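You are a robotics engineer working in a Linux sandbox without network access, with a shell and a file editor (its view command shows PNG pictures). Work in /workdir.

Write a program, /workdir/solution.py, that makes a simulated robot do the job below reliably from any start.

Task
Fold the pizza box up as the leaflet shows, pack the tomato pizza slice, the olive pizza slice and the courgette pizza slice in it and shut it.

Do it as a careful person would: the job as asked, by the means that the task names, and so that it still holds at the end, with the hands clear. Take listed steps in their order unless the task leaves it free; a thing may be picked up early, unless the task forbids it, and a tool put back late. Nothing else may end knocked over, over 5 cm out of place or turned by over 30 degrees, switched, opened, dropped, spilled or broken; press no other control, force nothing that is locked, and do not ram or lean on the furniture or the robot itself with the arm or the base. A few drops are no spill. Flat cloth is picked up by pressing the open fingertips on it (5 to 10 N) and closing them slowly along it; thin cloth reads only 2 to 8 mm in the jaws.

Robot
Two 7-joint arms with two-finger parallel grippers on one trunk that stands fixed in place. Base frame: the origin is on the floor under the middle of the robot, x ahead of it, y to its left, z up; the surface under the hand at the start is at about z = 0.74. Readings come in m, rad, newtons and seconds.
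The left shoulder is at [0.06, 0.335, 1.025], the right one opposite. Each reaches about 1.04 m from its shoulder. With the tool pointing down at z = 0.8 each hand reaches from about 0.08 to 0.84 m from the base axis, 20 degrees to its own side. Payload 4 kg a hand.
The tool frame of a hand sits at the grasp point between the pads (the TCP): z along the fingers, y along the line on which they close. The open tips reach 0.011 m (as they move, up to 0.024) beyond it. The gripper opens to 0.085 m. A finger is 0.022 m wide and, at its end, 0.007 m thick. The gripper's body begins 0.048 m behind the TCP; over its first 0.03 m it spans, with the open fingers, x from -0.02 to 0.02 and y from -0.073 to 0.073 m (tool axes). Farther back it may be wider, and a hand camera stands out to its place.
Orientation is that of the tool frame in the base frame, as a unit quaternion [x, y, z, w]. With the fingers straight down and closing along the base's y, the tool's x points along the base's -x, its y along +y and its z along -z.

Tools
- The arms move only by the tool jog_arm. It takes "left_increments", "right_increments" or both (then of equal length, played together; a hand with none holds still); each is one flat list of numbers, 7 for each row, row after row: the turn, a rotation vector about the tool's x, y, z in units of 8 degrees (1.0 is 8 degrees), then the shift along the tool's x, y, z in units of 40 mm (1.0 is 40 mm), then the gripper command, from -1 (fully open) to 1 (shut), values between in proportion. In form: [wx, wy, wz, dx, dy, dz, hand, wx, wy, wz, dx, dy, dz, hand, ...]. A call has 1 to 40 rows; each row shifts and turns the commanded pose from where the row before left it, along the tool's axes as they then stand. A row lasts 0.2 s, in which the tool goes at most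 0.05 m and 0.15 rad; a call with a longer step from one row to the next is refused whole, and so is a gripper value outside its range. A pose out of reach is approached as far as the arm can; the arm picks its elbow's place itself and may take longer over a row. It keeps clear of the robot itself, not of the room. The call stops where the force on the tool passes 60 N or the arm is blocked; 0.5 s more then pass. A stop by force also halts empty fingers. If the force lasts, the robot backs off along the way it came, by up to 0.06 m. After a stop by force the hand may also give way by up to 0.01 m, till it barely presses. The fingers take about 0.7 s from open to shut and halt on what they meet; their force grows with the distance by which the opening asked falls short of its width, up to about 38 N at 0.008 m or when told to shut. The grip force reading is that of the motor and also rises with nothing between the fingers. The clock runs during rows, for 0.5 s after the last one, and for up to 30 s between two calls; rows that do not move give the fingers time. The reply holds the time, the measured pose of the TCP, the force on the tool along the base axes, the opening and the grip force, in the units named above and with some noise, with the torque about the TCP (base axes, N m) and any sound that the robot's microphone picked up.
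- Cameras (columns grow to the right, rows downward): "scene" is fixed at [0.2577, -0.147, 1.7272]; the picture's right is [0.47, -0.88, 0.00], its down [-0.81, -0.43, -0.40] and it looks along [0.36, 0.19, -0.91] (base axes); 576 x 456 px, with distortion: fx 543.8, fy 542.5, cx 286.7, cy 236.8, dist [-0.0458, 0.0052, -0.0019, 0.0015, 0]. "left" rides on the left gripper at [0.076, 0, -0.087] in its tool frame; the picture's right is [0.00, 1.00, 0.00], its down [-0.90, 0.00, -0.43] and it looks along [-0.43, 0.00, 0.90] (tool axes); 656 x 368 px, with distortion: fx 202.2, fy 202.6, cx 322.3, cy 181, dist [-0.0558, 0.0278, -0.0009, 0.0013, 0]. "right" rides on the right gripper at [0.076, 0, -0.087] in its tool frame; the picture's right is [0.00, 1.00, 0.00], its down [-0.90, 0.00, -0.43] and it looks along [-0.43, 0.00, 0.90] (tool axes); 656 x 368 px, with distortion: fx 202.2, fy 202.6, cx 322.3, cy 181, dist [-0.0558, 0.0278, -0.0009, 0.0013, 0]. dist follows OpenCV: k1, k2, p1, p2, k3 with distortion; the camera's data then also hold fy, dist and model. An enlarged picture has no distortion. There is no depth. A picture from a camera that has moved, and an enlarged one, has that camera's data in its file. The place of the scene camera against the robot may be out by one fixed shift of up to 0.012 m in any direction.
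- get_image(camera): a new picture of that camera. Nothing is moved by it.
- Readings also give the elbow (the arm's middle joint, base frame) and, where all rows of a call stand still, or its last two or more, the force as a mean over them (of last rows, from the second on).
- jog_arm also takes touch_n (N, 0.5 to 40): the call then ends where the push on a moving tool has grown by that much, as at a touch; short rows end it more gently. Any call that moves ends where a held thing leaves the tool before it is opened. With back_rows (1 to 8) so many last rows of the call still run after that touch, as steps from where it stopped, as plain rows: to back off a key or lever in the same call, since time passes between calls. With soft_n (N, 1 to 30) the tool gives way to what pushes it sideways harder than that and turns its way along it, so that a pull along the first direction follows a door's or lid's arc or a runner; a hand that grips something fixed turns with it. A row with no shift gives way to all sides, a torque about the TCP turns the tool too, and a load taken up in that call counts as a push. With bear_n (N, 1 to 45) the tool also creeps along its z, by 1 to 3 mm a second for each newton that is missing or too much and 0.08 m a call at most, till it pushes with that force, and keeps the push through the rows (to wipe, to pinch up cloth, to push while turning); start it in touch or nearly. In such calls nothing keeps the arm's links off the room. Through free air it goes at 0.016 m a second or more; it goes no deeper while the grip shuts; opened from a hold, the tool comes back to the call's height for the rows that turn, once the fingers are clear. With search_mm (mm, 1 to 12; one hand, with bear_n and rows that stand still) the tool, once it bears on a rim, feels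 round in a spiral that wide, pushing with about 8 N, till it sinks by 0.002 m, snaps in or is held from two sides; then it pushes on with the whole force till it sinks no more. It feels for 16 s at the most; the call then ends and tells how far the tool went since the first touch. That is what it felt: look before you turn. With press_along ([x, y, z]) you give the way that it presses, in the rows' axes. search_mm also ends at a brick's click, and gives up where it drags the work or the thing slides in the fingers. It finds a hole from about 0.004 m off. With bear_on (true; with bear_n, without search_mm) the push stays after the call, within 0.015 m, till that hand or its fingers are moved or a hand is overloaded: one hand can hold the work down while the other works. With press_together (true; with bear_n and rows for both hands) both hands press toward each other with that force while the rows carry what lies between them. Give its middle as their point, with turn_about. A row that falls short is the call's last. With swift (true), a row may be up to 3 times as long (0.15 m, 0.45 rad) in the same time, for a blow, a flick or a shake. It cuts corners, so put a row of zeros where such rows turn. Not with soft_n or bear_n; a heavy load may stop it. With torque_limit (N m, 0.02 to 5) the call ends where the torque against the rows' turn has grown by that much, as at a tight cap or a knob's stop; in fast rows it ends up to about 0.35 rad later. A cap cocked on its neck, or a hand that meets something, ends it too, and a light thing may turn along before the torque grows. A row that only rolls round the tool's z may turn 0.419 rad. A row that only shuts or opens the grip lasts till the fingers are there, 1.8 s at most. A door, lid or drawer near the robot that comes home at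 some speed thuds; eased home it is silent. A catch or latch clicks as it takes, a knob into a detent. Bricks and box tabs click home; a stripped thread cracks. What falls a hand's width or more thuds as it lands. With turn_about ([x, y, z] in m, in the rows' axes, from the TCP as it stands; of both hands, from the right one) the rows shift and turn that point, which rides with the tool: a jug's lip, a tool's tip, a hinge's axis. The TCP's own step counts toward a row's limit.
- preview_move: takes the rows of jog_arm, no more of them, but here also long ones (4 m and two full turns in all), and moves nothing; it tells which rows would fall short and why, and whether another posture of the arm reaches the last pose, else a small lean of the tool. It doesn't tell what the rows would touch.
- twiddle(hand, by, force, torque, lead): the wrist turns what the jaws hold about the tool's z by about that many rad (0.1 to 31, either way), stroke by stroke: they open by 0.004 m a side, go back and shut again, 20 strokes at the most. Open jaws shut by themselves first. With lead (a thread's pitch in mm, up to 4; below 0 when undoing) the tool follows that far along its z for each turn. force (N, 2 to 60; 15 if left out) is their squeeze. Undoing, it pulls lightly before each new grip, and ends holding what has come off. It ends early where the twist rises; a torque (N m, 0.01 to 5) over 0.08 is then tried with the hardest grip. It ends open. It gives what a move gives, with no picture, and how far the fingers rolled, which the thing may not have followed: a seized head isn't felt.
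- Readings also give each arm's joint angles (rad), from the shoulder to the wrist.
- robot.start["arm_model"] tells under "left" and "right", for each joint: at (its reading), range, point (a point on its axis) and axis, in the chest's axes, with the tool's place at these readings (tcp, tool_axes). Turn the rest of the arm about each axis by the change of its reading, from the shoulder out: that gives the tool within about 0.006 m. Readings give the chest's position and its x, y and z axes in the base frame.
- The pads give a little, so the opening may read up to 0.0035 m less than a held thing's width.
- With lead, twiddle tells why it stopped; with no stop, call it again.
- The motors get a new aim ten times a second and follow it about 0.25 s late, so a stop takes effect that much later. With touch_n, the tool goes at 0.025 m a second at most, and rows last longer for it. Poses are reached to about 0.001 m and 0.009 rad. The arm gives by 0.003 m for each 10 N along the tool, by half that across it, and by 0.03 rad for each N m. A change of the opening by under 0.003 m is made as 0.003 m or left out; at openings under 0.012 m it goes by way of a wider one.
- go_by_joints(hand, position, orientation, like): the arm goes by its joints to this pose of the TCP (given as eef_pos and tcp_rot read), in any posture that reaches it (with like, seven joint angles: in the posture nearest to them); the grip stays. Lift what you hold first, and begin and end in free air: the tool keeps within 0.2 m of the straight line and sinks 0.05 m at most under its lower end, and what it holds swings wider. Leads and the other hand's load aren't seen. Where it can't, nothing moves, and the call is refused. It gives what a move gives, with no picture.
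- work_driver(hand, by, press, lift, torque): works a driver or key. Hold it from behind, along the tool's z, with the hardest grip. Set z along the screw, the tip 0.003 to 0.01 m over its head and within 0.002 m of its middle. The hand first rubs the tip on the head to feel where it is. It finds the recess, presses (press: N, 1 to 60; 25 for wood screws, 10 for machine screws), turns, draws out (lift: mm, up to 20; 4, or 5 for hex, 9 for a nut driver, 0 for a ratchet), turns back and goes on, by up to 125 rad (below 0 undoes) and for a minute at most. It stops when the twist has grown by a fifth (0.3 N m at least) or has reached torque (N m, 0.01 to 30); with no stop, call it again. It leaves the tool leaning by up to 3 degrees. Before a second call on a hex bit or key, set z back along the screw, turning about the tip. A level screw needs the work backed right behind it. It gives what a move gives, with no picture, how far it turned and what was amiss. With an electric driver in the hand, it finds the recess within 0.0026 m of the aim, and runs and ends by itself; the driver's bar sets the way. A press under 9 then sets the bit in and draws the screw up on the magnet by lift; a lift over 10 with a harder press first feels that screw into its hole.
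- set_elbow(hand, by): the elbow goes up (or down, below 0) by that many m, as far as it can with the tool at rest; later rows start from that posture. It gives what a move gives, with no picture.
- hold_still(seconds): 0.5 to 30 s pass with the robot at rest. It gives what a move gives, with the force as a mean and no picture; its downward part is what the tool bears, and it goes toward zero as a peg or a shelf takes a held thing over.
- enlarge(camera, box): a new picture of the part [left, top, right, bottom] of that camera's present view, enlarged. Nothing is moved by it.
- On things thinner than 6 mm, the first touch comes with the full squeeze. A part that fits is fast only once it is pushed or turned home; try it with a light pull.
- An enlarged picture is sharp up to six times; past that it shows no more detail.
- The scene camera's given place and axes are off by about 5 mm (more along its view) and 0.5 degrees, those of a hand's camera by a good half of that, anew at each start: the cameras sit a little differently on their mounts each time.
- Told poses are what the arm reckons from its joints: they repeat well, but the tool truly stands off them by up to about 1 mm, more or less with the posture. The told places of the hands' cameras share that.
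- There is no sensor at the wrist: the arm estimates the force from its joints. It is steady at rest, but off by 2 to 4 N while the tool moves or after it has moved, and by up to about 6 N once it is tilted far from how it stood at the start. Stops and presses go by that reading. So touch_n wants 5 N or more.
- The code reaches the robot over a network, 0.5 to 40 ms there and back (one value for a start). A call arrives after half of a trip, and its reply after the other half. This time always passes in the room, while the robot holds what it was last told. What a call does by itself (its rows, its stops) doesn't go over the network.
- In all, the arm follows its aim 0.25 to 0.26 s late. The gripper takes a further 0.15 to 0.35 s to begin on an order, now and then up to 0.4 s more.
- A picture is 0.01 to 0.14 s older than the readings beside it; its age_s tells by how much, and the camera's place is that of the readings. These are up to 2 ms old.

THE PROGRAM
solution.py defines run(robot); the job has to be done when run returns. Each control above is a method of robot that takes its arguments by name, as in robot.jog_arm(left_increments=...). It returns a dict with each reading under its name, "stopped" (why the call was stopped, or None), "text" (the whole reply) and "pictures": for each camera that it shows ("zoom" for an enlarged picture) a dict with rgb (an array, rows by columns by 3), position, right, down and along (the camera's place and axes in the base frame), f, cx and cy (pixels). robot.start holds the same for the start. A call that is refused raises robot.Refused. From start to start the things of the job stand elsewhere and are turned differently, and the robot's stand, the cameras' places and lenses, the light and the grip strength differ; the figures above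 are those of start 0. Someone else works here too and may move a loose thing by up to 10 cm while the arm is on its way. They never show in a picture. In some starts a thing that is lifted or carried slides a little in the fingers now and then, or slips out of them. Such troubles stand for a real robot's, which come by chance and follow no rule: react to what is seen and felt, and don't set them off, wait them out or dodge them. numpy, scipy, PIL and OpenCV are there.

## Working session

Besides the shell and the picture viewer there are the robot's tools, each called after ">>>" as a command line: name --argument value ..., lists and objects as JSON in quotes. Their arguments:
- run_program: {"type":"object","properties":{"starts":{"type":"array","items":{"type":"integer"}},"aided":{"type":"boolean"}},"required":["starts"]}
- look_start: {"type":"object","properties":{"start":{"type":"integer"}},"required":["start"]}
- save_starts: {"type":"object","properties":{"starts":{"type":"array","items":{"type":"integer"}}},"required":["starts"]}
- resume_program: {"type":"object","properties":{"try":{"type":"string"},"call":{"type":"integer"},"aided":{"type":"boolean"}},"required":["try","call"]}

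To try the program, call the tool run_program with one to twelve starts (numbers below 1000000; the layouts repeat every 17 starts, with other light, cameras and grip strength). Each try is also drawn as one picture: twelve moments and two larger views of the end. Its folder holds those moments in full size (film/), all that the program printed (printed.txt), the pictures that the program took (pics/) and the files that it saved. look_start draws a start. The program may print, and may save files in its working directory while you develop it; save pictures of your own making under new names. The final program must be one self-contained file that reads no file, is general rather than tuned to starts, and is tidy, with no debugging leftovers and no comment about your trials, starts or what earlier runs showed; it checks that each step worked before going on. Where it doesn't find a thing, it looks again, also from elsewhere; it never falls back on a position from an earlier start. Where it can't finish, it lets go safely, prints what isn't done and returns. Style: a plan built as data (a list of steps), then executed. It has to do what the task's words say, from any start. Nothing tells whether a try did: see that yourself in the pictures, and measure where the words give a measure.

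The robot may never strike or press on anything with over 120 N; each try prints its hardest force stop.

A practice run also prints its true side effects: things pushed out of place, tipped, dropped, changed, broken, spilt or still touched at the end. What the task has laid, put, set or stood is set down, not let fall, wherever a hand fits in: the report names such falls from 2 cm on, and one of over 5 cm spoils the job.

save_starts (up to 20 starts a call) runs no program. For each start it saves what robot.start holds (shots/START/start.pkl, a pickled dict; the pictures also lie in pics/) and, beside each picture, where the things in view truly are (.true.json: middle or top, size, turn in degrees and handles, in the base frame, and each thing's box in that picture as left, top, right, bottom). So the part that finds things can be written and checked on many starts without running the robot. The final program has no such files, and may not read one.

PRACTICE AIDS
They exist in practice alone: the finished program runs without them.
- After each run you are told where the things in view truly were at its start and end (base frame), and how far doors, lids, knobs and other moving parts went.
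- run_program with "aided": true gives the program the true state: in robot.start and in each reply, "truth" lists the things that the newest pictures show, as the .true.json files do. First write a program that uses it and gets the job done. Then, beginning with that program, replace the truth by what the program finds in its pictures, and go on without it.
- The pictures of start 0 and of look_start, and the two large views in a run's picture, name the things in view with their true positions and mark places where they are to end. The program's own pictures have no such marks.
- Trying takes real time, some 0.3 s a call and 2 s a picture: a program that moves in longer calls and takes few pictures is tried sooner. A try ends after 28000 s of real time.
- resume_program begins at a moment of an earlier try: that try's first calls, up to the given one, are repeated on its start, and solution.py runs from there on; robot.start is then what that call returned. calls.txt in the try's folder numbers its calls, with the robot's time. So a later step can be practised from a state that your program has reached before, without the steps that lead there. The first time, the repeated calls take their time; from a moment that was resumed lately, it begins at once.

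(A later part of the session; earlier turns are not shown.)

```bash
cd /workdir && ls src dev runs && wc -l src/*
```

```text
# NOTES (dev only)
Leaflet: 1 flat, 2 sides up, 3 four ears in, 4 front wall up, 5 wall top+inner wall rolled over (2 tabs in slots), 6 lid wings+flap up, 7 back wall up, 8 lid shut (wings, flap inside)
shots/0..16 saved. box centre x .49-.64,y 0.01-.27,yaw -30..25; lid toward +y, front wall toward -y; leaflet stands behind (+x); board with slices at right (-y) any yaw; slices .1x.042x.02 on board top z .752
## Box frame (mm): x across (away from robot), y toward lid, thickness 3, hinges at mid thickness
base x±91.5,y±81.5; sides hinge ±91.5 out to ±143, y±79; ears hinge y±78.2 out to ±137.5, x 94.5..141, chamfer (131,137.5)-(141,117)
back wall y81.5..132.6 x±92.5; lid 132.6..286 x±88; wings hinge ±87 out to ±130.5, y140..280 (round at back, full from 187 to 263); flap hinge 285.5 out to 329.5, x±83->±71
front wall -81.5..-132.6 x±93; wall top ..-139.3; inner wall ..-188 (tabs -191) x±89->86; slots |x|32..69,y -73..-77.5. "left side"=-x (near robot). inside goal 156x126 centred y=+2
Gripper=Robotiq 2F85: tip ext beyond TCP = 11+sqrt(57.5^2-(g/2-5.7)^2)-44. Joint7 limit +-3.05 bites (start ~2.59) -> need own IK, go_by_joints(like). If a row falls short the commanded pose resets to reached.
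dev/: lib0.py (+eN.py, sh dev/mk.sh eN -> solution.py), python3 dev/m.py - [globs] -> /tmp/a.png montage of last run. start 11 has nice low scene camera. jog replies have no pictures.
dev/kin.py FK accurate to 0.5mm. Reach pointing down ~730mm from shoulder (60,+-335). Measured TCP includes deflection (contact = pose error; ~2.5N/mm along tool, 1.5 across). closed tip touches table at TCP z=764.0
sh dev/lg.sh prints log.txt of last run (print is redirected). Lifting a flat panel by friction on its edge with 3N fails (only 1.5deg).
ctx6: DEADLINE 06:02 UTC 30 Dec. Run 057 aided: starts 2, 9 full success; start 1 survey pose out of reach
dev:
build.py
e1.py
e10.py
e11.py
e12.py
e13.py
e14.py
e15.py
e16.py
e17.py
e18.py
e19.py
e2.py
e20.py
e21.py
e22.py
e23.py
e24.py
e25.py
e26.py
e27.py
e28.py
e29.py
e3.py
e30.py
e31.py
e32.py
e33.py
e34.py
e35.py
e4.py
e5.py
e6.py
e7.py
e8.py
e9.py
kin.py
l.py
lg.sh
lib0.py
m.py
mk.sh
ortho.py
ortho_raw.png
ov.py
prim.py
replay.py
slice_data.pkl
v.py
vt.py

runs:
002_start1
003_start11
004_start11
005_start11
006_start11
007_start11
008_start11
009_start11
010_start11
011_start11
012_start11
013_start11
014_start11
015_start11
016_start11
017_start11
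018_start11
019_start11
020_start11
021_start11
022_start11
023_start11
024_start11
025_start11
026_start11
027_start11
028_start11
029_start11
030_start11
031_start11
032_start11
033_start11
034_start11
035_start11
036_start11
037_start11
038_start11
039_start11
040_start11
041_start11
042_start11
043_start11
044_start11
045_start11
046_start14
046_start28
046_start3
046_start5
047_start28
048_start28
049_start28
050_start28
051_start0
052_start0
053_start0
054_start0
055_start0
056_start0
057_start1
057_start2
057_start9

src:
a_geom.py
b_rig.py
c1_map.py
c2_fit.py
c3_slices.py
c4_eyes.py
d_steps.py
z_dev.py
  193 src/a_geom.py
  261 src/b_rig.py
  165 src/c1_map.py
  155 src/c2_fit.py
   87 src/c3_slices.py
   84 src/c4_eyes.py
  691 src/d_steps.py
  167 src/z_dev.py
 1803 total
```

```bash
cd /workdir && cat src/a_geom.py src/b_rig.py
```

```text
"""Folds a pizza box from its flat blank, packs three pizza slices in it and shuts it.

Lengths are in mm and angles in degrees, except joint angles. The box frame has its origin on the
table under the middle of the box's base, with y toward the lid, x across the box (from its near
side to its far side, as the robot sees it) and z up.
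"""
from contextlib import suppress
from typing import Callable, NamedTuple

import cv2
import numpy as np
from scipy.spatial.transform import Rotation

X, Y, Z = np.eye(3)
TABLE = 740.0
MIDDLE = (550.0, 100.0)  # of the part of the table that both hands reach
HANDS = ('left', 'right')


class Halt(Exception):
    """The present step cannot go on as planned."""


# ---------------------------------------------------------------- geometry

def turn(axis, angle):
    return cv2.Rodrigues(np.radians(angle) * np.asarray(axis, float))[0]


def sincos(angle):
    return np.sin(np.radians(angle)), np.cos(np.radians(angle))


def wrapped(angle, period=360):
    return (angle + period / 2) % period - period / 2


def arc(first, last, step):
    """Evenly spaced values from first to last, at most a step apart."""
    return np.linspace(first, last, int(np.ceil(abs(last - first) / step)) + 1)


# ---------------------------------------------------------------- the box

CARD = 3.0
SLICE_WIDTH = 42
SIDES = {'near': -1, 'far': 1}
ENDS = {'front': -1, 'back': 1}


class Panel(NamedTuple):
    """A piece of the flat blank. It folds about a crease through `hinge`, square to `out`."""
    parent: str
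    hinge: tuple
    out: tuple
    outline: list


def mirrored(half):
    return half + [(-x, y) for x, y in reversed(half)]


def cut_blank():
    panels = {
        'base': Panel('', (0, 0), (0, 1), mirrored([(91.5, -81.5), (91.5, 81.5)])),
        'front wall': Panel('base', (0, -81.5), (0, -1), mirrored([(93, -132.6), (93, -81.5)])),
        'wall top': Panel('front wall', (0, -132.6), (0, -1), mirrored([(89, -139.3), (89, -132.6)])),
        'inner wall': Panel('wall top', (0, -139.3), (0, -1), mirrored([(86, -188), (89, -139.3)])),
        'back wall': Panel('base', (0, 81.5), (0, 1), mirrored([(92.5, 81.5), (92.5, 132.6)])),
        'lid': Panel('back wall', (0, 132.6), (0, 1), mirrored([(88, 132.6), (88, 285.5)])),
        'flap': Panel('lid', (0, 285.5), (0, 1), mirrored([(83, 285.5), (71, 329.5)])),
    }
    wall = [(91.5, -79), (143, -79), (143, 79), (91.5, 79)]
    ear = [(94.5, 78.2), (141, 78.2), (141, 117), (131, 137.5), (94.5, 137.5)]
    wing = [(87, 139.5), (96.5, 142.6), (105.2, 147.8), (117, 162), (130.2, 186), (130.2, 263.3), (87, 280)]
    for side, sx in SIDES.items():
        panels[f'{side} side'] = Panel('base', (sx * 91.5, 0), (sx, 0), [(sx * x, y) for x, y in wall])
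        panels[f'{side} wing'] = Panel('lid', (sx * 87, 0), (sx, 0), [(sx * x, y) for x, y in wing])
        for end, sy in ENDS.items():
            panels[f'{side} {end} ear'] = Panel(f'{side} side', (0, sy * 78.2), (0, sy),
                                                [(sx * x, sy * y) for x, y in ear])
    return panels


PANELS = cut_blank()


class Box:
    """What is known of the box: where it lies and how far each panel is folded."""

    def __init__(self):
        self.origin = np.array([*MIDDLE, TABLE])
        self.yaw = 0.0
        self.angle = dict.fromkeys(PANELS, 0.0)

    @property
    def axes(self):
        return turn(Z, self.yaw)

    def to_world(self, points):
        return np.asarray(points, float) @ self.axes.T + self.origin

    def from_world(self, points):
        return (np.asarray(points, float) - self.origin) @ self.axes

    def varied(self, shift=(0, 0), yaw=0.0, angles=None):
        other = Box()
        other.origin, other.yaw = self.origin + np.r_[shift, 0], self.yaw + yaw
        other.angle = {**self.angle, **(angles or {})}
        return other

    def frames(self):
        """The turns and the shifts that take each panel's points in the flat blank to the base frame."""
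        frames = {'': (self.axes, self.origin)}
        for name, panel in PANELS.items():
            rot, shift = frames[panel.parent]
            hinge = np.array([*panel.hinge, CARD / 2])
            folded = rot @ turn((panel.out[1], -panel.out[0], 0), self.angle[name])
            frames[name] = (folded, rot @ hinge + shift - folded @ hinge)
        return tuple(map(np.array, zip(*map(frames.get, PANELS))))

    def outlines(self):
        return [np.array([(x, y, CARD / 2) for x, y in panel.outline]) @ rot.T + shift
                for panel, rot, shift in zip(PANELS.values(), *self.frames())]


# ---------------------------------------------------------------- the hands

FULL_GAP = 85.0
PAD_HALF_WIDTH = 11.0
TIP_THICKNESS = 7.0
SHUT_FINGERS = np.array([(sx * PAD_HALF_WIDTH, sy * np.interp(up, [0, 10, 30, 50], [7, 13, 14, 30]), -up)
                         for up in range(0, 51, 2) for sx in (1, -1) for sy in (1, -1)])


class Pose(NamedTuple):
    """A place of the TCP, the tool's axes and the gripper's opening."""
    tcp: np.ndarray
    rot: np.ndarray
    gap: float = 0.0

    def moved(self, shift):
        return self._replace(tcp=self.tcp + shift)

    def raised(self, height):
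        return self.moved(Z * height)

    def backed(self, distance):
        return self.moved(-self.rot[:, 2] * distance)

    def opened(self, gap):
        return self._replace(gap=gap)

    @property
    def tip(self):
        return self.tcp + self.rot[:, 2] * finger_length(self.gap)


def tool(spin, lean_x=0, lean_y=0):
    """Fingers down, spun about z and then leaned. At spin 0 the camera is on the -x side."""
    return turn(X, lean_x) @ turn(Y, lean_y) @ turn(Z, spin) @ np.diag([-1.0, 1.0, -1.0])


def finger_length(gap):
    """How far the fingertips stand out beyond the TCP; the fingers swing on a linkage."""
    return np.sqrt(57.5 ** 2 - (gap / 2 - 5.7) ** 2) - 33


def tip_at(point, rot, gap=0.0):
    """The pose with the middle of the fingertips at a point."""
    return Pose(np.asarray(point, float) - rot[:, 2] * finger_length(gap), rot, gap)


def to_edge(rot, way):
    """From the middle of the fingertips to the one of their two narrow edges that faces a way."""
    return rot[:, 0] * PAD_HALF_WIDTH * np.sign(rot[:, 0] @ way)


def edge_at(point, rot, way, gap=0.0):
    """The pose with the fingertips' narrow edge that faces a way at a point."""
    return tip_at(np.asarray(point, float) - to_edge(rot, way), rot, gap)


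def pad_at(point, rot, way, gap):
    """The pose with the pad's tip of the finger that lies toward a way at a point."""
    return tip_at(np.asarray(point, float) - rot[:, 1] * gap / 2 * np.sign(rot[:, 1] @ way), rot, gap)


def resting_on(point, rot):
    """The pose in which the shut fingertips just touch a level surface, centred over a point of it."""
    return tip_at(np.asarray(point, float) - Z * (SHUT_FINGERS @ rot[2]).min(), rot)


# ---------------------------------------------------------------- moving the arms

class Arm:
    """Kinematics and stiffness of one arm, in the base frame."""

    JOINT_GIVE = np.diag([1.12, 1.1, 0.88, 1.07, 4.1, 3.1, 3.1])  # mrad for each N m
    WRIST_GIVE = 0.29  # mm for each N along the tool
    SWIVELS = (-1.3, -1.0, -0.75, -0.5, -0.25, 0.0)
    FREE_JOINTS = [0, 1, 3, 4, 5, 6]

    def __init__(self, start, hand):
        model = start['arm_model'][hand]
        chest, place = np.array(start['chest axes']).T, np.array(start['chest position'])
        self.home = np.array(model['at'])
        self.low, self.high = np.array(model['range']).T
        self.points = (np.array(model['point']) @ chest.T + place) * 1000
        self.axes = np.array(model['axis']) @ chest.T
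        self.axes /= np.linalg.norm(self.axes, axis=1, keepdims=True)
        self.tcp = (chest @ model['tcp'] + place) * 1000
        self.rot = chest @ np.array(model['tool_axes']).T
        self.shoulder = self.points[1]

    def forward(self, joints):
        """The TCP, the tool's axes, and a point and the direction of each joint's axis."""
        rot, shift, points, axes = np.eye(3), np.zeros(3), [], []
        for point, axis, change in zip(self.points, self.axes, np.degrees(joints - self.home)):
            points.append(rot @ point + shift)
            axes.append(rot @ axis)
            rot = rot @ turn(axis, change)
            shift = points[-1] - rot @ point
        return rot @ self.tcp + shift, rot @ self.rot, np.array(points), np.array(axes)

    def inverse(self, joints, pose):
        """Joint angles for a pose, found from the given ones with the elbow's swivel kept; or None."""
        joints = joints.copy()
        for _ in range(25):
            tcp, rot, points, axes = self.forward(joints)
            error = np.r_[pose.tcp - tcp, 300 * cv2.Rodrigues(pose.rot @ rot.T)[0].ravel()]
            if np.linalg.norm(error) < 0.5:
                return joints
            jac = np.vstack([np.cross(axes, tcp - points).T, 300 * axes.T])[:, self.FREE_JOINTS]
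            change = np.linalg.solve(jac.T @ jac + 60 * np.eye(6), jac.T @ error)
            joints[self.FREE_JOINTS] += change * min(1, 0.4 / np.abs(change).max())
        return None

    def follow(self, swivel, poses):
        """The joint angles at a run of poses, with the elbow up and the wrist not flipped; or None."""
        joints = self.home.copy()
        joints[2] = swivel
        _, rot, _, axes = self.forward(joints)
        spin = rot.T @ poses[0].rot
        joints[6] += np.arctan2(spin[1, 0] - spin[0, 1], spin[0, 0] + spin[1, 1]) * (axes[6] @ rot[:, 2])
        path = []
        for pose in poses:
            joints = self.inverse(joints, pose)
            if joints is None:
                return None
            if not path:
                joints[6] = wrapped(joints[6], 2 * np.pi)
            path.append(joints)

    def posture(self, poses):
        """How much joint travel the best posture leaves at all the poses, and that posture at the first."""
        best = (-np.inf, None)
        for swivel in self.SWIVELS:
            path = self.follow(swivel, poses)
            if path is not None:
                room = min((path - self.low).min(), (self.high - path).min(), path[:, 5].min(), 0.5)
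                score = room - 0.1 * abs(swivel + 0.6)
                if score > best[0]:
                    best = (score, path[0])
        return best

    def give(self, joints):
        """The matrix that turns a force on the fingertips (N) into the shift of the TCP."""
        tcp, rot, points, axes = self.forward(joints)
        at_tcp = np.cross(axes, tcp - points).T / 1000
        at_tip = np.cross(axes, tcp + rot[:, 2] * finger_length(0) - points).T / 1000
        return at_tcp @ self.JOINT_GIVE @ at_tip.T + self.WRIST_GIVE * np.outer(rot[:, 2], rot[:, 2])


class Hold(NamedTuple):
    """A hand that pins the box down: the spot (box frame), and its aim and give (base frame)."""
    hand: str
    spot: tuple
    aim: Pose
    give: np.ndarray


class Rig:
    """Moves the hands through poses that are given in the box frame."""

    MOST_GIVE = 28.0  # a hand that lags its aim by much more counts as blocked

    def __init__(self, robot, box):
        self.robot, self.box, self.reading = robot, box, robot.start
        self.arms = {hand: Arm(robot.start, hand) for hand in HANDS}
        self.aim = {hand: self.sensed(hand) for hand in HANDS}
        self.hold = None
        self.clicks = 0

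    def to_world(self, pose):
        return Pose(self.box.to_world(pose.tcp), self.box.axes @ pose.rot, pose.gap)

    def from_world(self, pose):
        return Pose(self.box.from_world(pose.tcp), self.box.axes.T @ pose.rot, pose.gap)

    def sensed(self, hand):
        """The measured pose in the base frame."""
        return Pose(np.array(self.reading[f'{hand}_eef_pos']) * 1000,
                    Rotation.from_quat(self.reading[f'{hand}_tcp_rot']).as_matrix(),
                    float(np.clip(self.reading[f'{hand}_opening'] * 1000, 0, FULL_GAP)))

    def pose(self, hand):
        return self.from_world(self.sensed(hand))

    def aimed(self, hand):
        return self.from_world(self.aim[hand])

    def lag(self, hand):
        """How far the hand is pushed off its aim."""
        return self.pose(hand).tcp - self.aimed(hand).tcp

    def squeeze(self, hand):
        return self.reading[f'{hand}_finger_force']

    def give(self, hand):
        give = self.arms[hand].give(np.array(self.reading[f'{hand}_joint angles']))
        return self.box.axes.T @ give @ self.box.axes

    def lean_for(self, hand, point):
        """The lean toward its shoulder that a hand needs to reach a point with some travel to spare."""
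        distance = np.linalg.norm((self.box.to_world(point) - self.arms[hand].shoulder)[:2])
        return float(np.degrees(np.arcsin(np.clip((distance - 700) / 324, 0, 0.5))))

    def call(self, control, **arguments):
        try:
            self.reading = getattr(self.robot, control)(**arguments)
        except self.robot.Refused as refusal:
            self.resync()
            raise Halt(f'{control} was refused: {refusal}') from None
        self.clicks += str(self.reading.get('heard')).count('click')
        if self.reading['stopped']:
            self.resync()
            raise Halt(f'the arm stopped: {self.reading["stopped"]}')

    def resync(self):
        """After a stop, the robot aims at where its hands are."""
        self.aim = {hand: self.sensed(hand).opened(self.aim[hand].gap) for hand in HANDS}
        self.hold = None

    def offset(self, hand, pose):
        """The shift (base frame) and the turn (tool frame, rad) from a hand's aim to a pose."""
        aim = self.aim[hand]
        return pose.tcp - aim.tcp, Rotation.from_matrix(aim.rot.T @ pose.rot).as_rotvec()

    def rows(self, hand, pose, count):
        shift, spin = (part / count for part in self.offset(hand, pose))
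        rot, rows = self.aim[hand].rot, []
        for _ in range(count):
            rows.append([*np.degrees(spin) / 8, *rot.T @ shift / 40, 1 - 2 * pose.gap / FULL_GAP])
            rot = rot @ cv2.Rodrigues(spin)[0]
        self.aim[hand] = pose
        return rows

    def play(self, ways, step=35, swing=0.14, brace=None, **options):
        """Moves each hand through its list of poses, in step with the other.

        A row goes at most `step` and turns at most `swing` (rad). With `brace`, the holding hand
        gets ready, as the move goes on, to bear that sideways force without creeping.
        """
        rows = {hand: [] for hand in ways}
        for index in range(max(map(len, ways.values()))):
            poses = {hand: self.to_world(way[min(index, len(way) - 1)]) for hand, way in ways.items()}
            sizes = [np.linalg.norm(self.offset(hand, pose), axis=1) / (step, swing) for hand, pose in poses.items()]
            count = max(1, int(np.ceil(np.max(sizes))))
            for hand, pose in poses.items():
                rows[hand] += self.rows(hand, pose, count)
        total = len(next(iter(rows.values())))
        if brace is not None:
            hand, _, aim, give = self.hold
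            rows[hand] = self.rows(hand, aim.moved(-give @ self.box.axes @ brace), total)
        for way in rows.values():
            way.append([0] * 6 + way[-1][6:])
        for first in range(0, total + 1, 40):
            increments = {f'{hand}_increments': np.ravel(way[first:first + 40]).tolist() for hand, way in rows.items()}
            self.call('jog_arm', **increments, **options)
        for hand in ways:
            if np.linalg.norm(self.lag(hand)) > 8 and np.linalg.norm(self.reading[f'{hand}_ft_force']) < 4:
                self.aim[hand] = self.sensed(hand).opened(self.aim[hand].gap)
                raise Halt(f'the {hand} arm fell short')

    def move(self, hand, *poses, **options):
        self.play({hand: poses}, **options)

    def grip(self, hand, gap):
        self.move(hand, self.aimed(hand).opened(gap))

    def wait(self, seconds):
        self.call('hold_still', seconds=seconds)

    def within_reach(self, hand, pose):
        """A pose from which to look, drawn in toward the shoulder if the arm would have to stretch for it."""
        out = (pose.tcp - self.box.from_world(self.arms[hand].shoulder)) * (1, 1, 0)
        return pose.moved(-out * max(0, 1 - 660 / np.linalg.norm(out)))

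    def posture(self, hand, poses):
        return self.arms[hand].posture([self.to_world(pose) for pose in poses])

    def approach(self, hand, pose, *later):
        """Goes through free air to a pose, in a posture that also suits the later poses."""
        _, joints = self.posture(hand, (pose, *later))
        if joints is None:
            raise Halt(f'the work is out of the {hand} arm\'s reach')
        goal = self.to_world(pose)
        self.call('go_by_joints', hand=hand, position=list(goal.tcp / 1000),
                  orientation=list(Rotation.from_matrix(goal.rot).as_quat()), like=list(joints))
        self.aim[hand] = goal.opened(self.aim[hand].gap)
        if abs(self.aim[hand].gap - pose.gap) > 1:
            self.grip(hand, pose.gap)

    def pressed(self, hand, pose, force):
        """The aim at which a hand that touches at a pose presses straight down with a force."""
        sink = self.give(hand)[:, 2]
        return pose.moved(-sink * min(force, self.MOST_GIVE / np.linalg.norm(sink)))

    def pin(self, hand, spot, rot, force):
        """Pins the box down at a spot, from a pose above it."""
        touch = resting_on(spot, rot)
        self.move(hand, touch.raised(12), touch.raised(1))
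        self.move(hand, self.pressed(hand, touch, force), step=6)
        give = self.box.axes @ self.give(hand) @ self.box.axes.T
        self.hold = Hold(hand, spot, self.aim[hand], give)

    def lift_off(self, hand, height):
        """Eases a pressing hand's force off where it stands, then lifts it."""
        rest = self.aimed(hand)._replace(tcp=self.pose(hand).tcp)
        self.move(hand, rest.raised(4), step=8)
        self.move(hand, rest.raised(height))
        if self.hold and self.hold.hand == hand:
            self.hold = None

    def let_go(self):
        """Draws both hands back along their fingers and up, clear of everything on the table."""
        for hand in HANDS:
            for _ in range(2):
                pose = self.pose(hand)._replace(gap=self.aim[hand].gap)
                if pose.tip[2] >= 95:
                    break
                try:
                    if self.squeeze(hand) > 1 and self.sensed(hand).gap > 3:
                        pose = pose.opened(min(self.sensed(hand).gap + 14, FULL_GAP))
                        self.move(hand, pose)
                    back = pose.backed(min((110 - pose.tip[2]) / -pose.rot[2, 2], 200))
                    self.move(hand, back, step=20)
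                except Halt:
                    continue
        self.hold = None
```

```bash
cd /workdir && cat src/c1_map.py src/c2_fit.py
```

```text
# ---------------------------------------------------------------- pictures

CARD_WARMTH = 0.21  # log(red / green) of card, over that of the table
DARK = 45
HAND_HULL = np.array([(x, sy * y, z) for sy in (1, -1) for x, y, z in (
    (14, 18, 27), (-14, 18, 27), (22, 66, -45), (-22, 66, -45), (102, 22, -82), (102, 22, -128),
    (-64, 20, -82), (45, 45, -260), (-45, 45, -260))], float)


class View:
    """A picture and the camera that took it. `mount` corrects the camera's told place and axes."""

    def __init__(self, picture, mount):
        self.picture, self.mount = picture, mount
        self.rgb = picture['rgb'].astype(np.float32) + 4
        self.clear = np.ones(self.rgb.shape[:2], np.float32)
        red, green, _ = cv2.split(cv2.blur(self.rgb, (5, 5))[::3, ::3])
        warmth = np.log(red / green)[green > DARK]
        self.bare = np.median(warmth[warmth < np.percentile(warmth, 4) + 0.08])

    def hide_hands(self, gap, other):
        """Masks the fingers of the camera's own hand, and the other hand."""
        wide = gap / 215
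        half = [(max(wide - 0.12, 0), 0.68), (max(wide - 0.12, 0), 0.06), (0.1 + wide, 0.06), (0.18 + wide, 0.25),
                (0.4 + wide, 0.3), (1.5 + wide, 1.0)]
        fingers = np.array(mirrored(half)) * self.picture['f'] + (self.picture['cx'], self.picture['cy'])
        cv2.fillPoly(self.clear, [np.int32(fingers)], 0)
        hull = HAND_HULL + Y * np.sign(HAND_HULL) * (HAND_HULL[:, 2:] > 0) * other.gap / 2
        points = np.linspace(hull[:, None], hull, 8).reshape(-1, 3) @ other.rot.T + other.tcp
        pixels = self.project(points)
        pixels = pixels[np.abs(pixels).max(1) < 2000]
        if len(pixels) > 2:
            cv2.fillConvexPoly(self.clear, cv2.convexHull(np.int32(pixels)), 0)
        return self

    def camera(self):
        axes = np.array([self.picture[way] for way in ('right', 'down', 'along')]).T
        return (np.array(self.picture['position']) * 1000 + axes @ self.mount[:3],
                axes @ cv2.Rodrigues(self.mount[3:] / 300)[0])

    def project(self, points):
        """The pixels of points; far outside the picture for those that the camera cannot see."""
        position, axes = self.camera()
        x, y, z = np.moveaxis((points - position) @ axes, -1, 0)
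        x, y, picture = x / np.maximum(z, 1), y / np.maximum(z, 1), self.picture
        k1, k2, p1, p2, k3 = picture.get('dist', [0] * 5)
        r2 = np.minimum(x * x + y * y, 6)
        radial = 1 + r2 * (k1 + r2 * (k2 + r2 * k3))
        u = picture['f'] * (x * radial + 2 * p1 * x * y + p2 * (r2 + 2 * x * x)) + picture['cx']
        v = picture.get('fy', picture['f']) * (y * radial + p1 * (r2 + 2 * y * y) + 2 * p2 * x * y) + picture['cy']
        return np.where((z > 1)[..., None], np.stack([u, v], -1), -1e4)

    def sample(self, pixels):
        """The colours at a 2D array of pixels, and whether each of them is in plain view."""
        pixels = pixels.astype(np.float32)
        return (cv2.remap(self.rgb, pixels, None, cv2.INTER_LINEAR, borderMode=cv2.BORDER_REPLICATE),
                cv2.remap(self.clear, pixels, None, cv2.INTER_LINEAR) > 0.99)

    def cardness(self, colours):
        """0 for the colour of the bare table and 1 for that of card, in light and in shade."""
        return (np.log(colours[..., 0] / colours[..., 1]) - self.bare) / CARD_WARMTH

    def cast(self, points):
        """Where points are seen against the table."""
        position = self.camera()[0]
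        drop = np.maximum(position[2] - points[..., 2:], 40)
        return position + (points - position) * (position[2] - TABLE) / drop


CELL = 4.0
MAP_CORNER = np.array([240.0, -700.0, TABLE])
MAP_POINTS = MAP_CORNER + CELL * np.dstack([*np.mgrid[:200, :370], np.zeros((200, 370))])


def cells(points):
    """The (column, row) in the table's map of points."""
    return np.round((points - MAP_CORNER)[..., 1::-1] / CELL).astype(np.int32)


def warmth_map(view):
    """The table from above, as a view shows it: 0 where it is bare, 1 on card, NaN where it is not seen."""
    colours, clear = view.sample(view.project(MAP_POINTS))
    seen = cv2.erode(np.uint8(clear & (colours[..., 1] > DARK)), np.ones((3, 3))) > 0
    return np.where(seen, cv2.blur(view.cardness(colours), (2, 2)), np.nan).astype(np.float32)


def silhouette(box, view):
    """The cells of the table's map that the box covers in a view."""
    mask = np.zeros(MAP_POINTS.shape[:2], np.uint8)
    for outline in box.outlines():
        cv2.fillPoly(mask, [cells(view.cast(outline))], 1)
    return mask


def search_box(box, views, turns):
    """Matches the box's silhouette all over the table. Gives the best match's score and its box."""
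    maps = [np.nan_to_num(np.clip(warmth_map(view), 0, 1) * 2 - 1) for view in views]
    best = (-np.inf, box)
    for yaw in turns:
        trial, score, reach = box.varied(yaw=yaw), 0, 100
        column, row = cells(trial.origin)
        for view, cardness in zip(views, maps):
            inside = np.zeros((2 * reach + 1,) * 2, np.float32)
            for outline in trial.outlines():
                cv2.fillPoly(inside, [cells(view.cast(outline)) - (column, row) + reach], 1)
            rim = cv2.dilate(inside, np.ones((11, 11))) - inside
            score += cv2.filter2D(cardness, -1, inside / inside.sum() - rim / rim.sum(), borderType=cv2.BORDER_CONSTANT)
        _, top, _, (column, row) = cv2.minMaxLoc(score / len(views) / 2)
        if top > best[0]:
            best = (top, trial.varied(shift=(MAP_POINTS[row, column] - trial.origin)[:2]))
    return best


def beyond(value, low, high):
    return np.maximum(0, np.maximum(low - value, value - high))


class Table:
    """Where the table is free, where its near edge runs, and so where the box is best worked on."""

    RIM = 12  # the table's edge is trimmed with wood
    # What the card and the fingers sweep over (left, right, front, back), until and after the front is locked.
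    ROOM = {False: [(-110, 195, -150, 150), (-100, 100, -232, -150), (-110, 150, 150, 345)],
            True: [(-100, 115, -135, 150), (-110, 195, 150, 290), (-100, 100, 290, 380)]}

    def __init__(self, box, views):
        bare = np.zeros(MAP_POINTS.shape[:2], bool)
        for view in views:
            bare |= cv2.morphologyEx(np.uint8(warmth_map(view) < 0.3), cv2.MORPH_OPEN, np.ones((3, 3))) > 0
        covered = cv2.dilate(silhouette(box, views[0]), np.ones((7, 7))) > 0
        _, labels = cv2.connectedComponents(np.uint8(bare & ~covered), connectivity=4)
        around = labels[(cv2.dilate(np.uint8(covered), np.ones((7, 7))) > 0) & (labels > 0)]
        counts = np.bincount(around, minlength=2)
        bare = np.isin(labels, np.flatnonzero(counts > 0.1 * counts.max()))
        middle = cells(box.origin)[0]
        nearest = [column.argmax() for column in bare.T[max(middle - 90, 0):middle + 110] if column.any()]
        self.edge = MAP_CORNER[0] + CELL * np.percentile(nearest, 30) - self.RIM
        self.taken = np.float32(~bare & ~covered & (MAP_POINTS[..., 0] > self.edge + 30))

    def misfit(self, yaw, locked):
        """For each cell of the map, how badly it suits the box at a yaw."""
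        reach = 100
        room = np.zeros((2 * reach + 1,) * 2, np.float32)
        for left, right, front, back in self.ROOM[locked]:
            corners = np.array([(left, front, 0), (right, front, 0), (right, back, 0), (left, back, 0)])
            cv2.fillPoly(room, [cells(corners @ turn(Z, yaw).T + MAP_CORNER) + reach], 1)
        x, y, _ = np.moveaxis(MAP_POINTS, -1, 0)
        ledge = x + (turn(Z, yaw) @ ((-130.5, 222, 0) if locked else (-143, 5, 0)))[0] - self.edge
        return (cv2.filter2D(self.taken, -1, room) * CELL ** 2 / 30
                + 3 * beyond(x, self.edge + 105, np.inf) + beyond(x, 505, 545)
                + 0.3 * beyond(y, *((80, 150) if locked else (130, 170))) + 3 * beyond(yaw, -1, 3)
                + np.clip(5 * (15 - abs(ledge - 4)), 0, 25))  # a finger needs table beside the near edge, or none

    def best_place(self, box):
        """The best origin and yaw, and how much worse the box lies now."""
        locked = box.angle['front wall'] > 80
        places = []
        for yaw in range(-11, 14, 3):
            misfit = cv2.blur(self.misfit(yaw, locked), (3, 3))
            misfit += 0.01 * np.linalg.norm(MAP_POINTS - box.origin, axis=2)
            least, _, (column, row), _ = cv2.minMaxLoc(misfit)
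            places.append((least, yaw, MAP_POINTS[row, column]))
        least, yaw, origin = min(places, key=lambda place: place[0])
        column, row = np.clip(cells(box.origin), 0, np.array(self.taken.shape[::-1]) - 1)
        return origin.copy(), yaw, self.misfit(wrapped(box.yaw), locked)[row, column] - least
# ---------------------------------------------------------------- fitting the box to pictures

def borders(outline):
    """The first and last points of a convex outline's sides, and the direction out of each."""
    first = np.array(outline, float)
    last = np.roll(first, -1, 0)
    out = (last - first) @ [[0, 1], [-1, 0]] / np.linalg.norm(last - first, axis=1, keepdims=True)
    return first, last, out * np.sign(((first - first.mean(0)) * out).sum(1, keepdims=True))


BORDERS = [borders(panel.outline) for panel in PANELS.values()]
RIM = np.array([(index, *first + (last - first) * part, CARD / 2, *out, 0)
                for index, sides in enumerate(BORDERS) for first, last, out in zip(*sides)
                for part in arc(0, 1, 5 / np.linalg.norm(last - first))[1:-1]])
RIM = RIM[(RIM[:, 2] > -187.9) | (np.abs(np.abs(RIM[:, 1]) - 50.5) > 20)]  # the tabs are left out
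RIM_PANEL, RIM_POINT, RIM_OUT = RIM[:, 0].astype(int), RIM[:, 1:4], RIM[:, 4:]


def unit(vectors):
    return vectors / (np.linalg.norm(vectors, axis=-1, keepdims=True) + 1e-9)


def placed(frames, panels, points):
    """Where points of the flat blank are, each on the panel with a given index."""
    rots, shifts = frames
    return np.einsum('nij,nj->ni', rots[panels], points) + shifts[panels]


def first_hit(frames, position, rays):
    """The index of the panel that each ray meets first, or -1, and at which multiple of the ray."""
    panel, nearest = np.full(len(rays), -1), np.full(len(rays), np.inf)
    for index, (rot, shift, (first, _, out)) in enumerate(zip(*frames, BORDERS)):
        start, way = (position - shift) @ rot, rays @ rot
        reach = (CARD / 2 - start[2]) / (way[:, 2] + 1e-9)
        spots = start[:2] + reach[:, None] * way[:, :2]
        hit = (reach > 0) & (reach < nearest) & (spots @ out.T < (first * out).sum(1) + 0.8).all(1)
        panel[hit], nearest[hit] = index, reach[hit]
    return panel, nearest


class Edges:
    """The edges that a view should show of a box, and where they are found in the picture."""

    def __init__(self, box, view, reach):
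        """Searches across each edge, about `reach` mm either way."""
        frames, position = box.frames(), view.camera()[0]
        points = placed(frames, RIM_PANEL, RIM_POINT)
        rots = frames[0][RIM_PANEL]
        out, normal, rays = np.einsum('nij,nj->ni', rots, RIM_OUT), rots[:, :, 2], points - position
        across = unit(np.cross(rays, np.cross(normal, out)))
        across *= np.sign((across * out).sum(1, keepdims=True))
        face = np.sign((across * normal).sum(1, keepdims=True)) * CARD / 2  # the face whose rim is outermost
        pixels = view.project(points + face * normal)
        step = view.project(points + face * normal + across) - pixels
        scale = np.linalg.norm(step, axis=1)

        _, depth = first_hit(frames, position, rays)
        behind, farther = (first_hit(frames, position, rays + aside * across)[0] for aside in (2, 4.5))
        behind = np.where(farther < 0, behind, farther)
        outline = behind < 0
        level = (frames[0][behind, :, 2] * normal).sum(1) > 0.95
        wanted = outline | (~level & (reach < 5))  # from far off, only outlines can be told apart
        keep = np.flatnonzero((depth > 0.985) & wanted & view.sample(pixels[None])[1][0])
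        self.view, self.panels, self.outline = view, RIM_PANEL[keep], outline[keep]
        self.points, self.scale = (RIM_POINT + face * Z)[keep], scale[keep]
        self.pixels, self.normals = pixels[keep], unit(step[keep])
        self.offsets = self.strength = np.zeros(0)
        if len(keep):
            self.search(reach * self.scale + 1.5)
        self.trust = self.strength / ((0.6 + 0.4 * self.scale) * np.where(self.outline, 1, 2.5)) ** 2 / 8

    def search(self, reach):
        """Outlines show as a step from card to table in hue, and the other edges as a step in brightness."""
        places = np.arange(-2 * int(reach.max()) - 7, 2 * int(reach.max()) + 8) / 2
        colours, clear = self.view.sample(self.pixels[:, None] + places[:, None] * self.normals[:, None])
        red, green = (cv2.GaussianBlur(colours[..., channel], (7, 1), 1.2) for channel in (0, 1))
        light = green[:, np.abs(places) <= 3].mean(1, keepdims=True) + 10
        warmth = (red - np.exp(self.view.bare) * green) / CARD_WARMTH
        steps = np.where(self.outline[:, None], warmth[:, :-6] - warmth[:, 6:],
                         3 * np.abs(green[:, :-6] - green[:, 6:])) / light * (clear[:, :-6] & clear[:, 6:])
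        peaks = (steps[:, 1:-1] > steps[:, :-2]) & (steps[:, 1:-1] >= steps[:, 2:])
        places = places[4:-4]
        merit = np.clip(steps[:, 1:-1] * 2.5 - 0.5, 0, 1) * peaks * np.clip(1 - (places / reach[:, None]) ** 2, 0, 1)
        self.offsets, self.strength = places[merit.argmax(1)], merit.max(1)

    def misses(self, frames):
        """By how many pixels the box's edges miss those that were found."""
        moved = self.view.project(placed(frames, self.panels, self.points)) - self.pixels
        return (moved * self.normals).sum(1) - self.offsets


def refine(box, views, spreads, reaches=(18, 9, 4, 3, 2.5), mounts=()):
    """The box moved and bent to fit the edges in the views.

    `spreads` tells how far the angle of each panel in it may be off. Any cameras' `mounts` are fitted too, in place.
    """
    names, count = list(spreads), 3 + len(spreads)
    prior = np.diag(np.r_[6, 6, 2, list(spreads.values()), [2.5, 2.5, 3.5, 1.5, 1.5, 1.5] * len(mounts)] ** -2.0)
    change = np.zeros(len(prior))

    def changed(by):
        for mount, value in zip(mounts, by[count:].reshape(-1, 6)):
            mount[:] = value
        return box.varied(by[:2], by[2], {name: box.angle[name] + part for name, part in zip(names, by[3:])})

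    def misses(by):
        frames = changed(by).frames()
        return np.concatenate([edges.misses(frames) for edges in found])

    for reach in reaches:
        found = [Edges(changed(change), view, reach) for view in views]
        miss = misses(change)
        slope = np.array([misses(change + 0.1 * way) - miss for way in np.eye(len(change))]).T / 0.1
        limit = np.concatenate([0.5 + edges.scale * reach / 4 for edges in found])
        trust = np.concatenate([edges.trust for edges in found])
        step = np.zeros(len(change))
        for _ in range(6):
            weighted = slope.T * trust / (1 + ((miss + slope @ step) / limit) ** 2)
            step = -np.linalg.solve(weighted @ slope + prior, weighted @ miss + prior @ change)
        change += step
    return changed(change)


def support(box, views):
    """For each panel, how many points of its edges the views should show, and how many they do show."""
    expected, seen = np.zeros((2, len(PANELS)))
    for view in views:
        edges = Edges(box, view, 2.5)
        weight = np.where(edges.outline, 1, 0.5)
        expected += np.bincount(edges.panels, weight, len(PANELS))
        seen += np.bincount(edges.panels, weight * edges.strength, len(PANELS))
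    return expected, seen


def share_seen(box, views, name=None):
    """The share of the box's edges in view, or of one panel's, that the views bear out."""
    expected, seen = (counts[list(PANELS).index(name)] if name else counts.sum() for counts in support(box, views))
    return (seen + 3.5) / (expected + 5)


def merit(box, views):
    expected, seen = support(box, views)
    return seen.sum() - 0.6 * expected.sum()


def scan_angles(box, views, names):
    """Tries the named panels at all angles, the first two together and then each by itself."""
    def best(options):
        return max((box.varied(angles=angles) for angles in options), key=lambda option: merit(option, views))

    if len(names) > 1 and PANELS[names[1]].parent == names[0] and 'side' not in names[0]:
        box = best({names[0]: first, names[1]: second} for first in range(0, 97, 8) for second in range(0, 97, 8))
    for name in names * min(len(names), 2):
        box = best({name: angle} for angle in range(-72 if 'ear' in name else 0, 140, 4))
    return box
```

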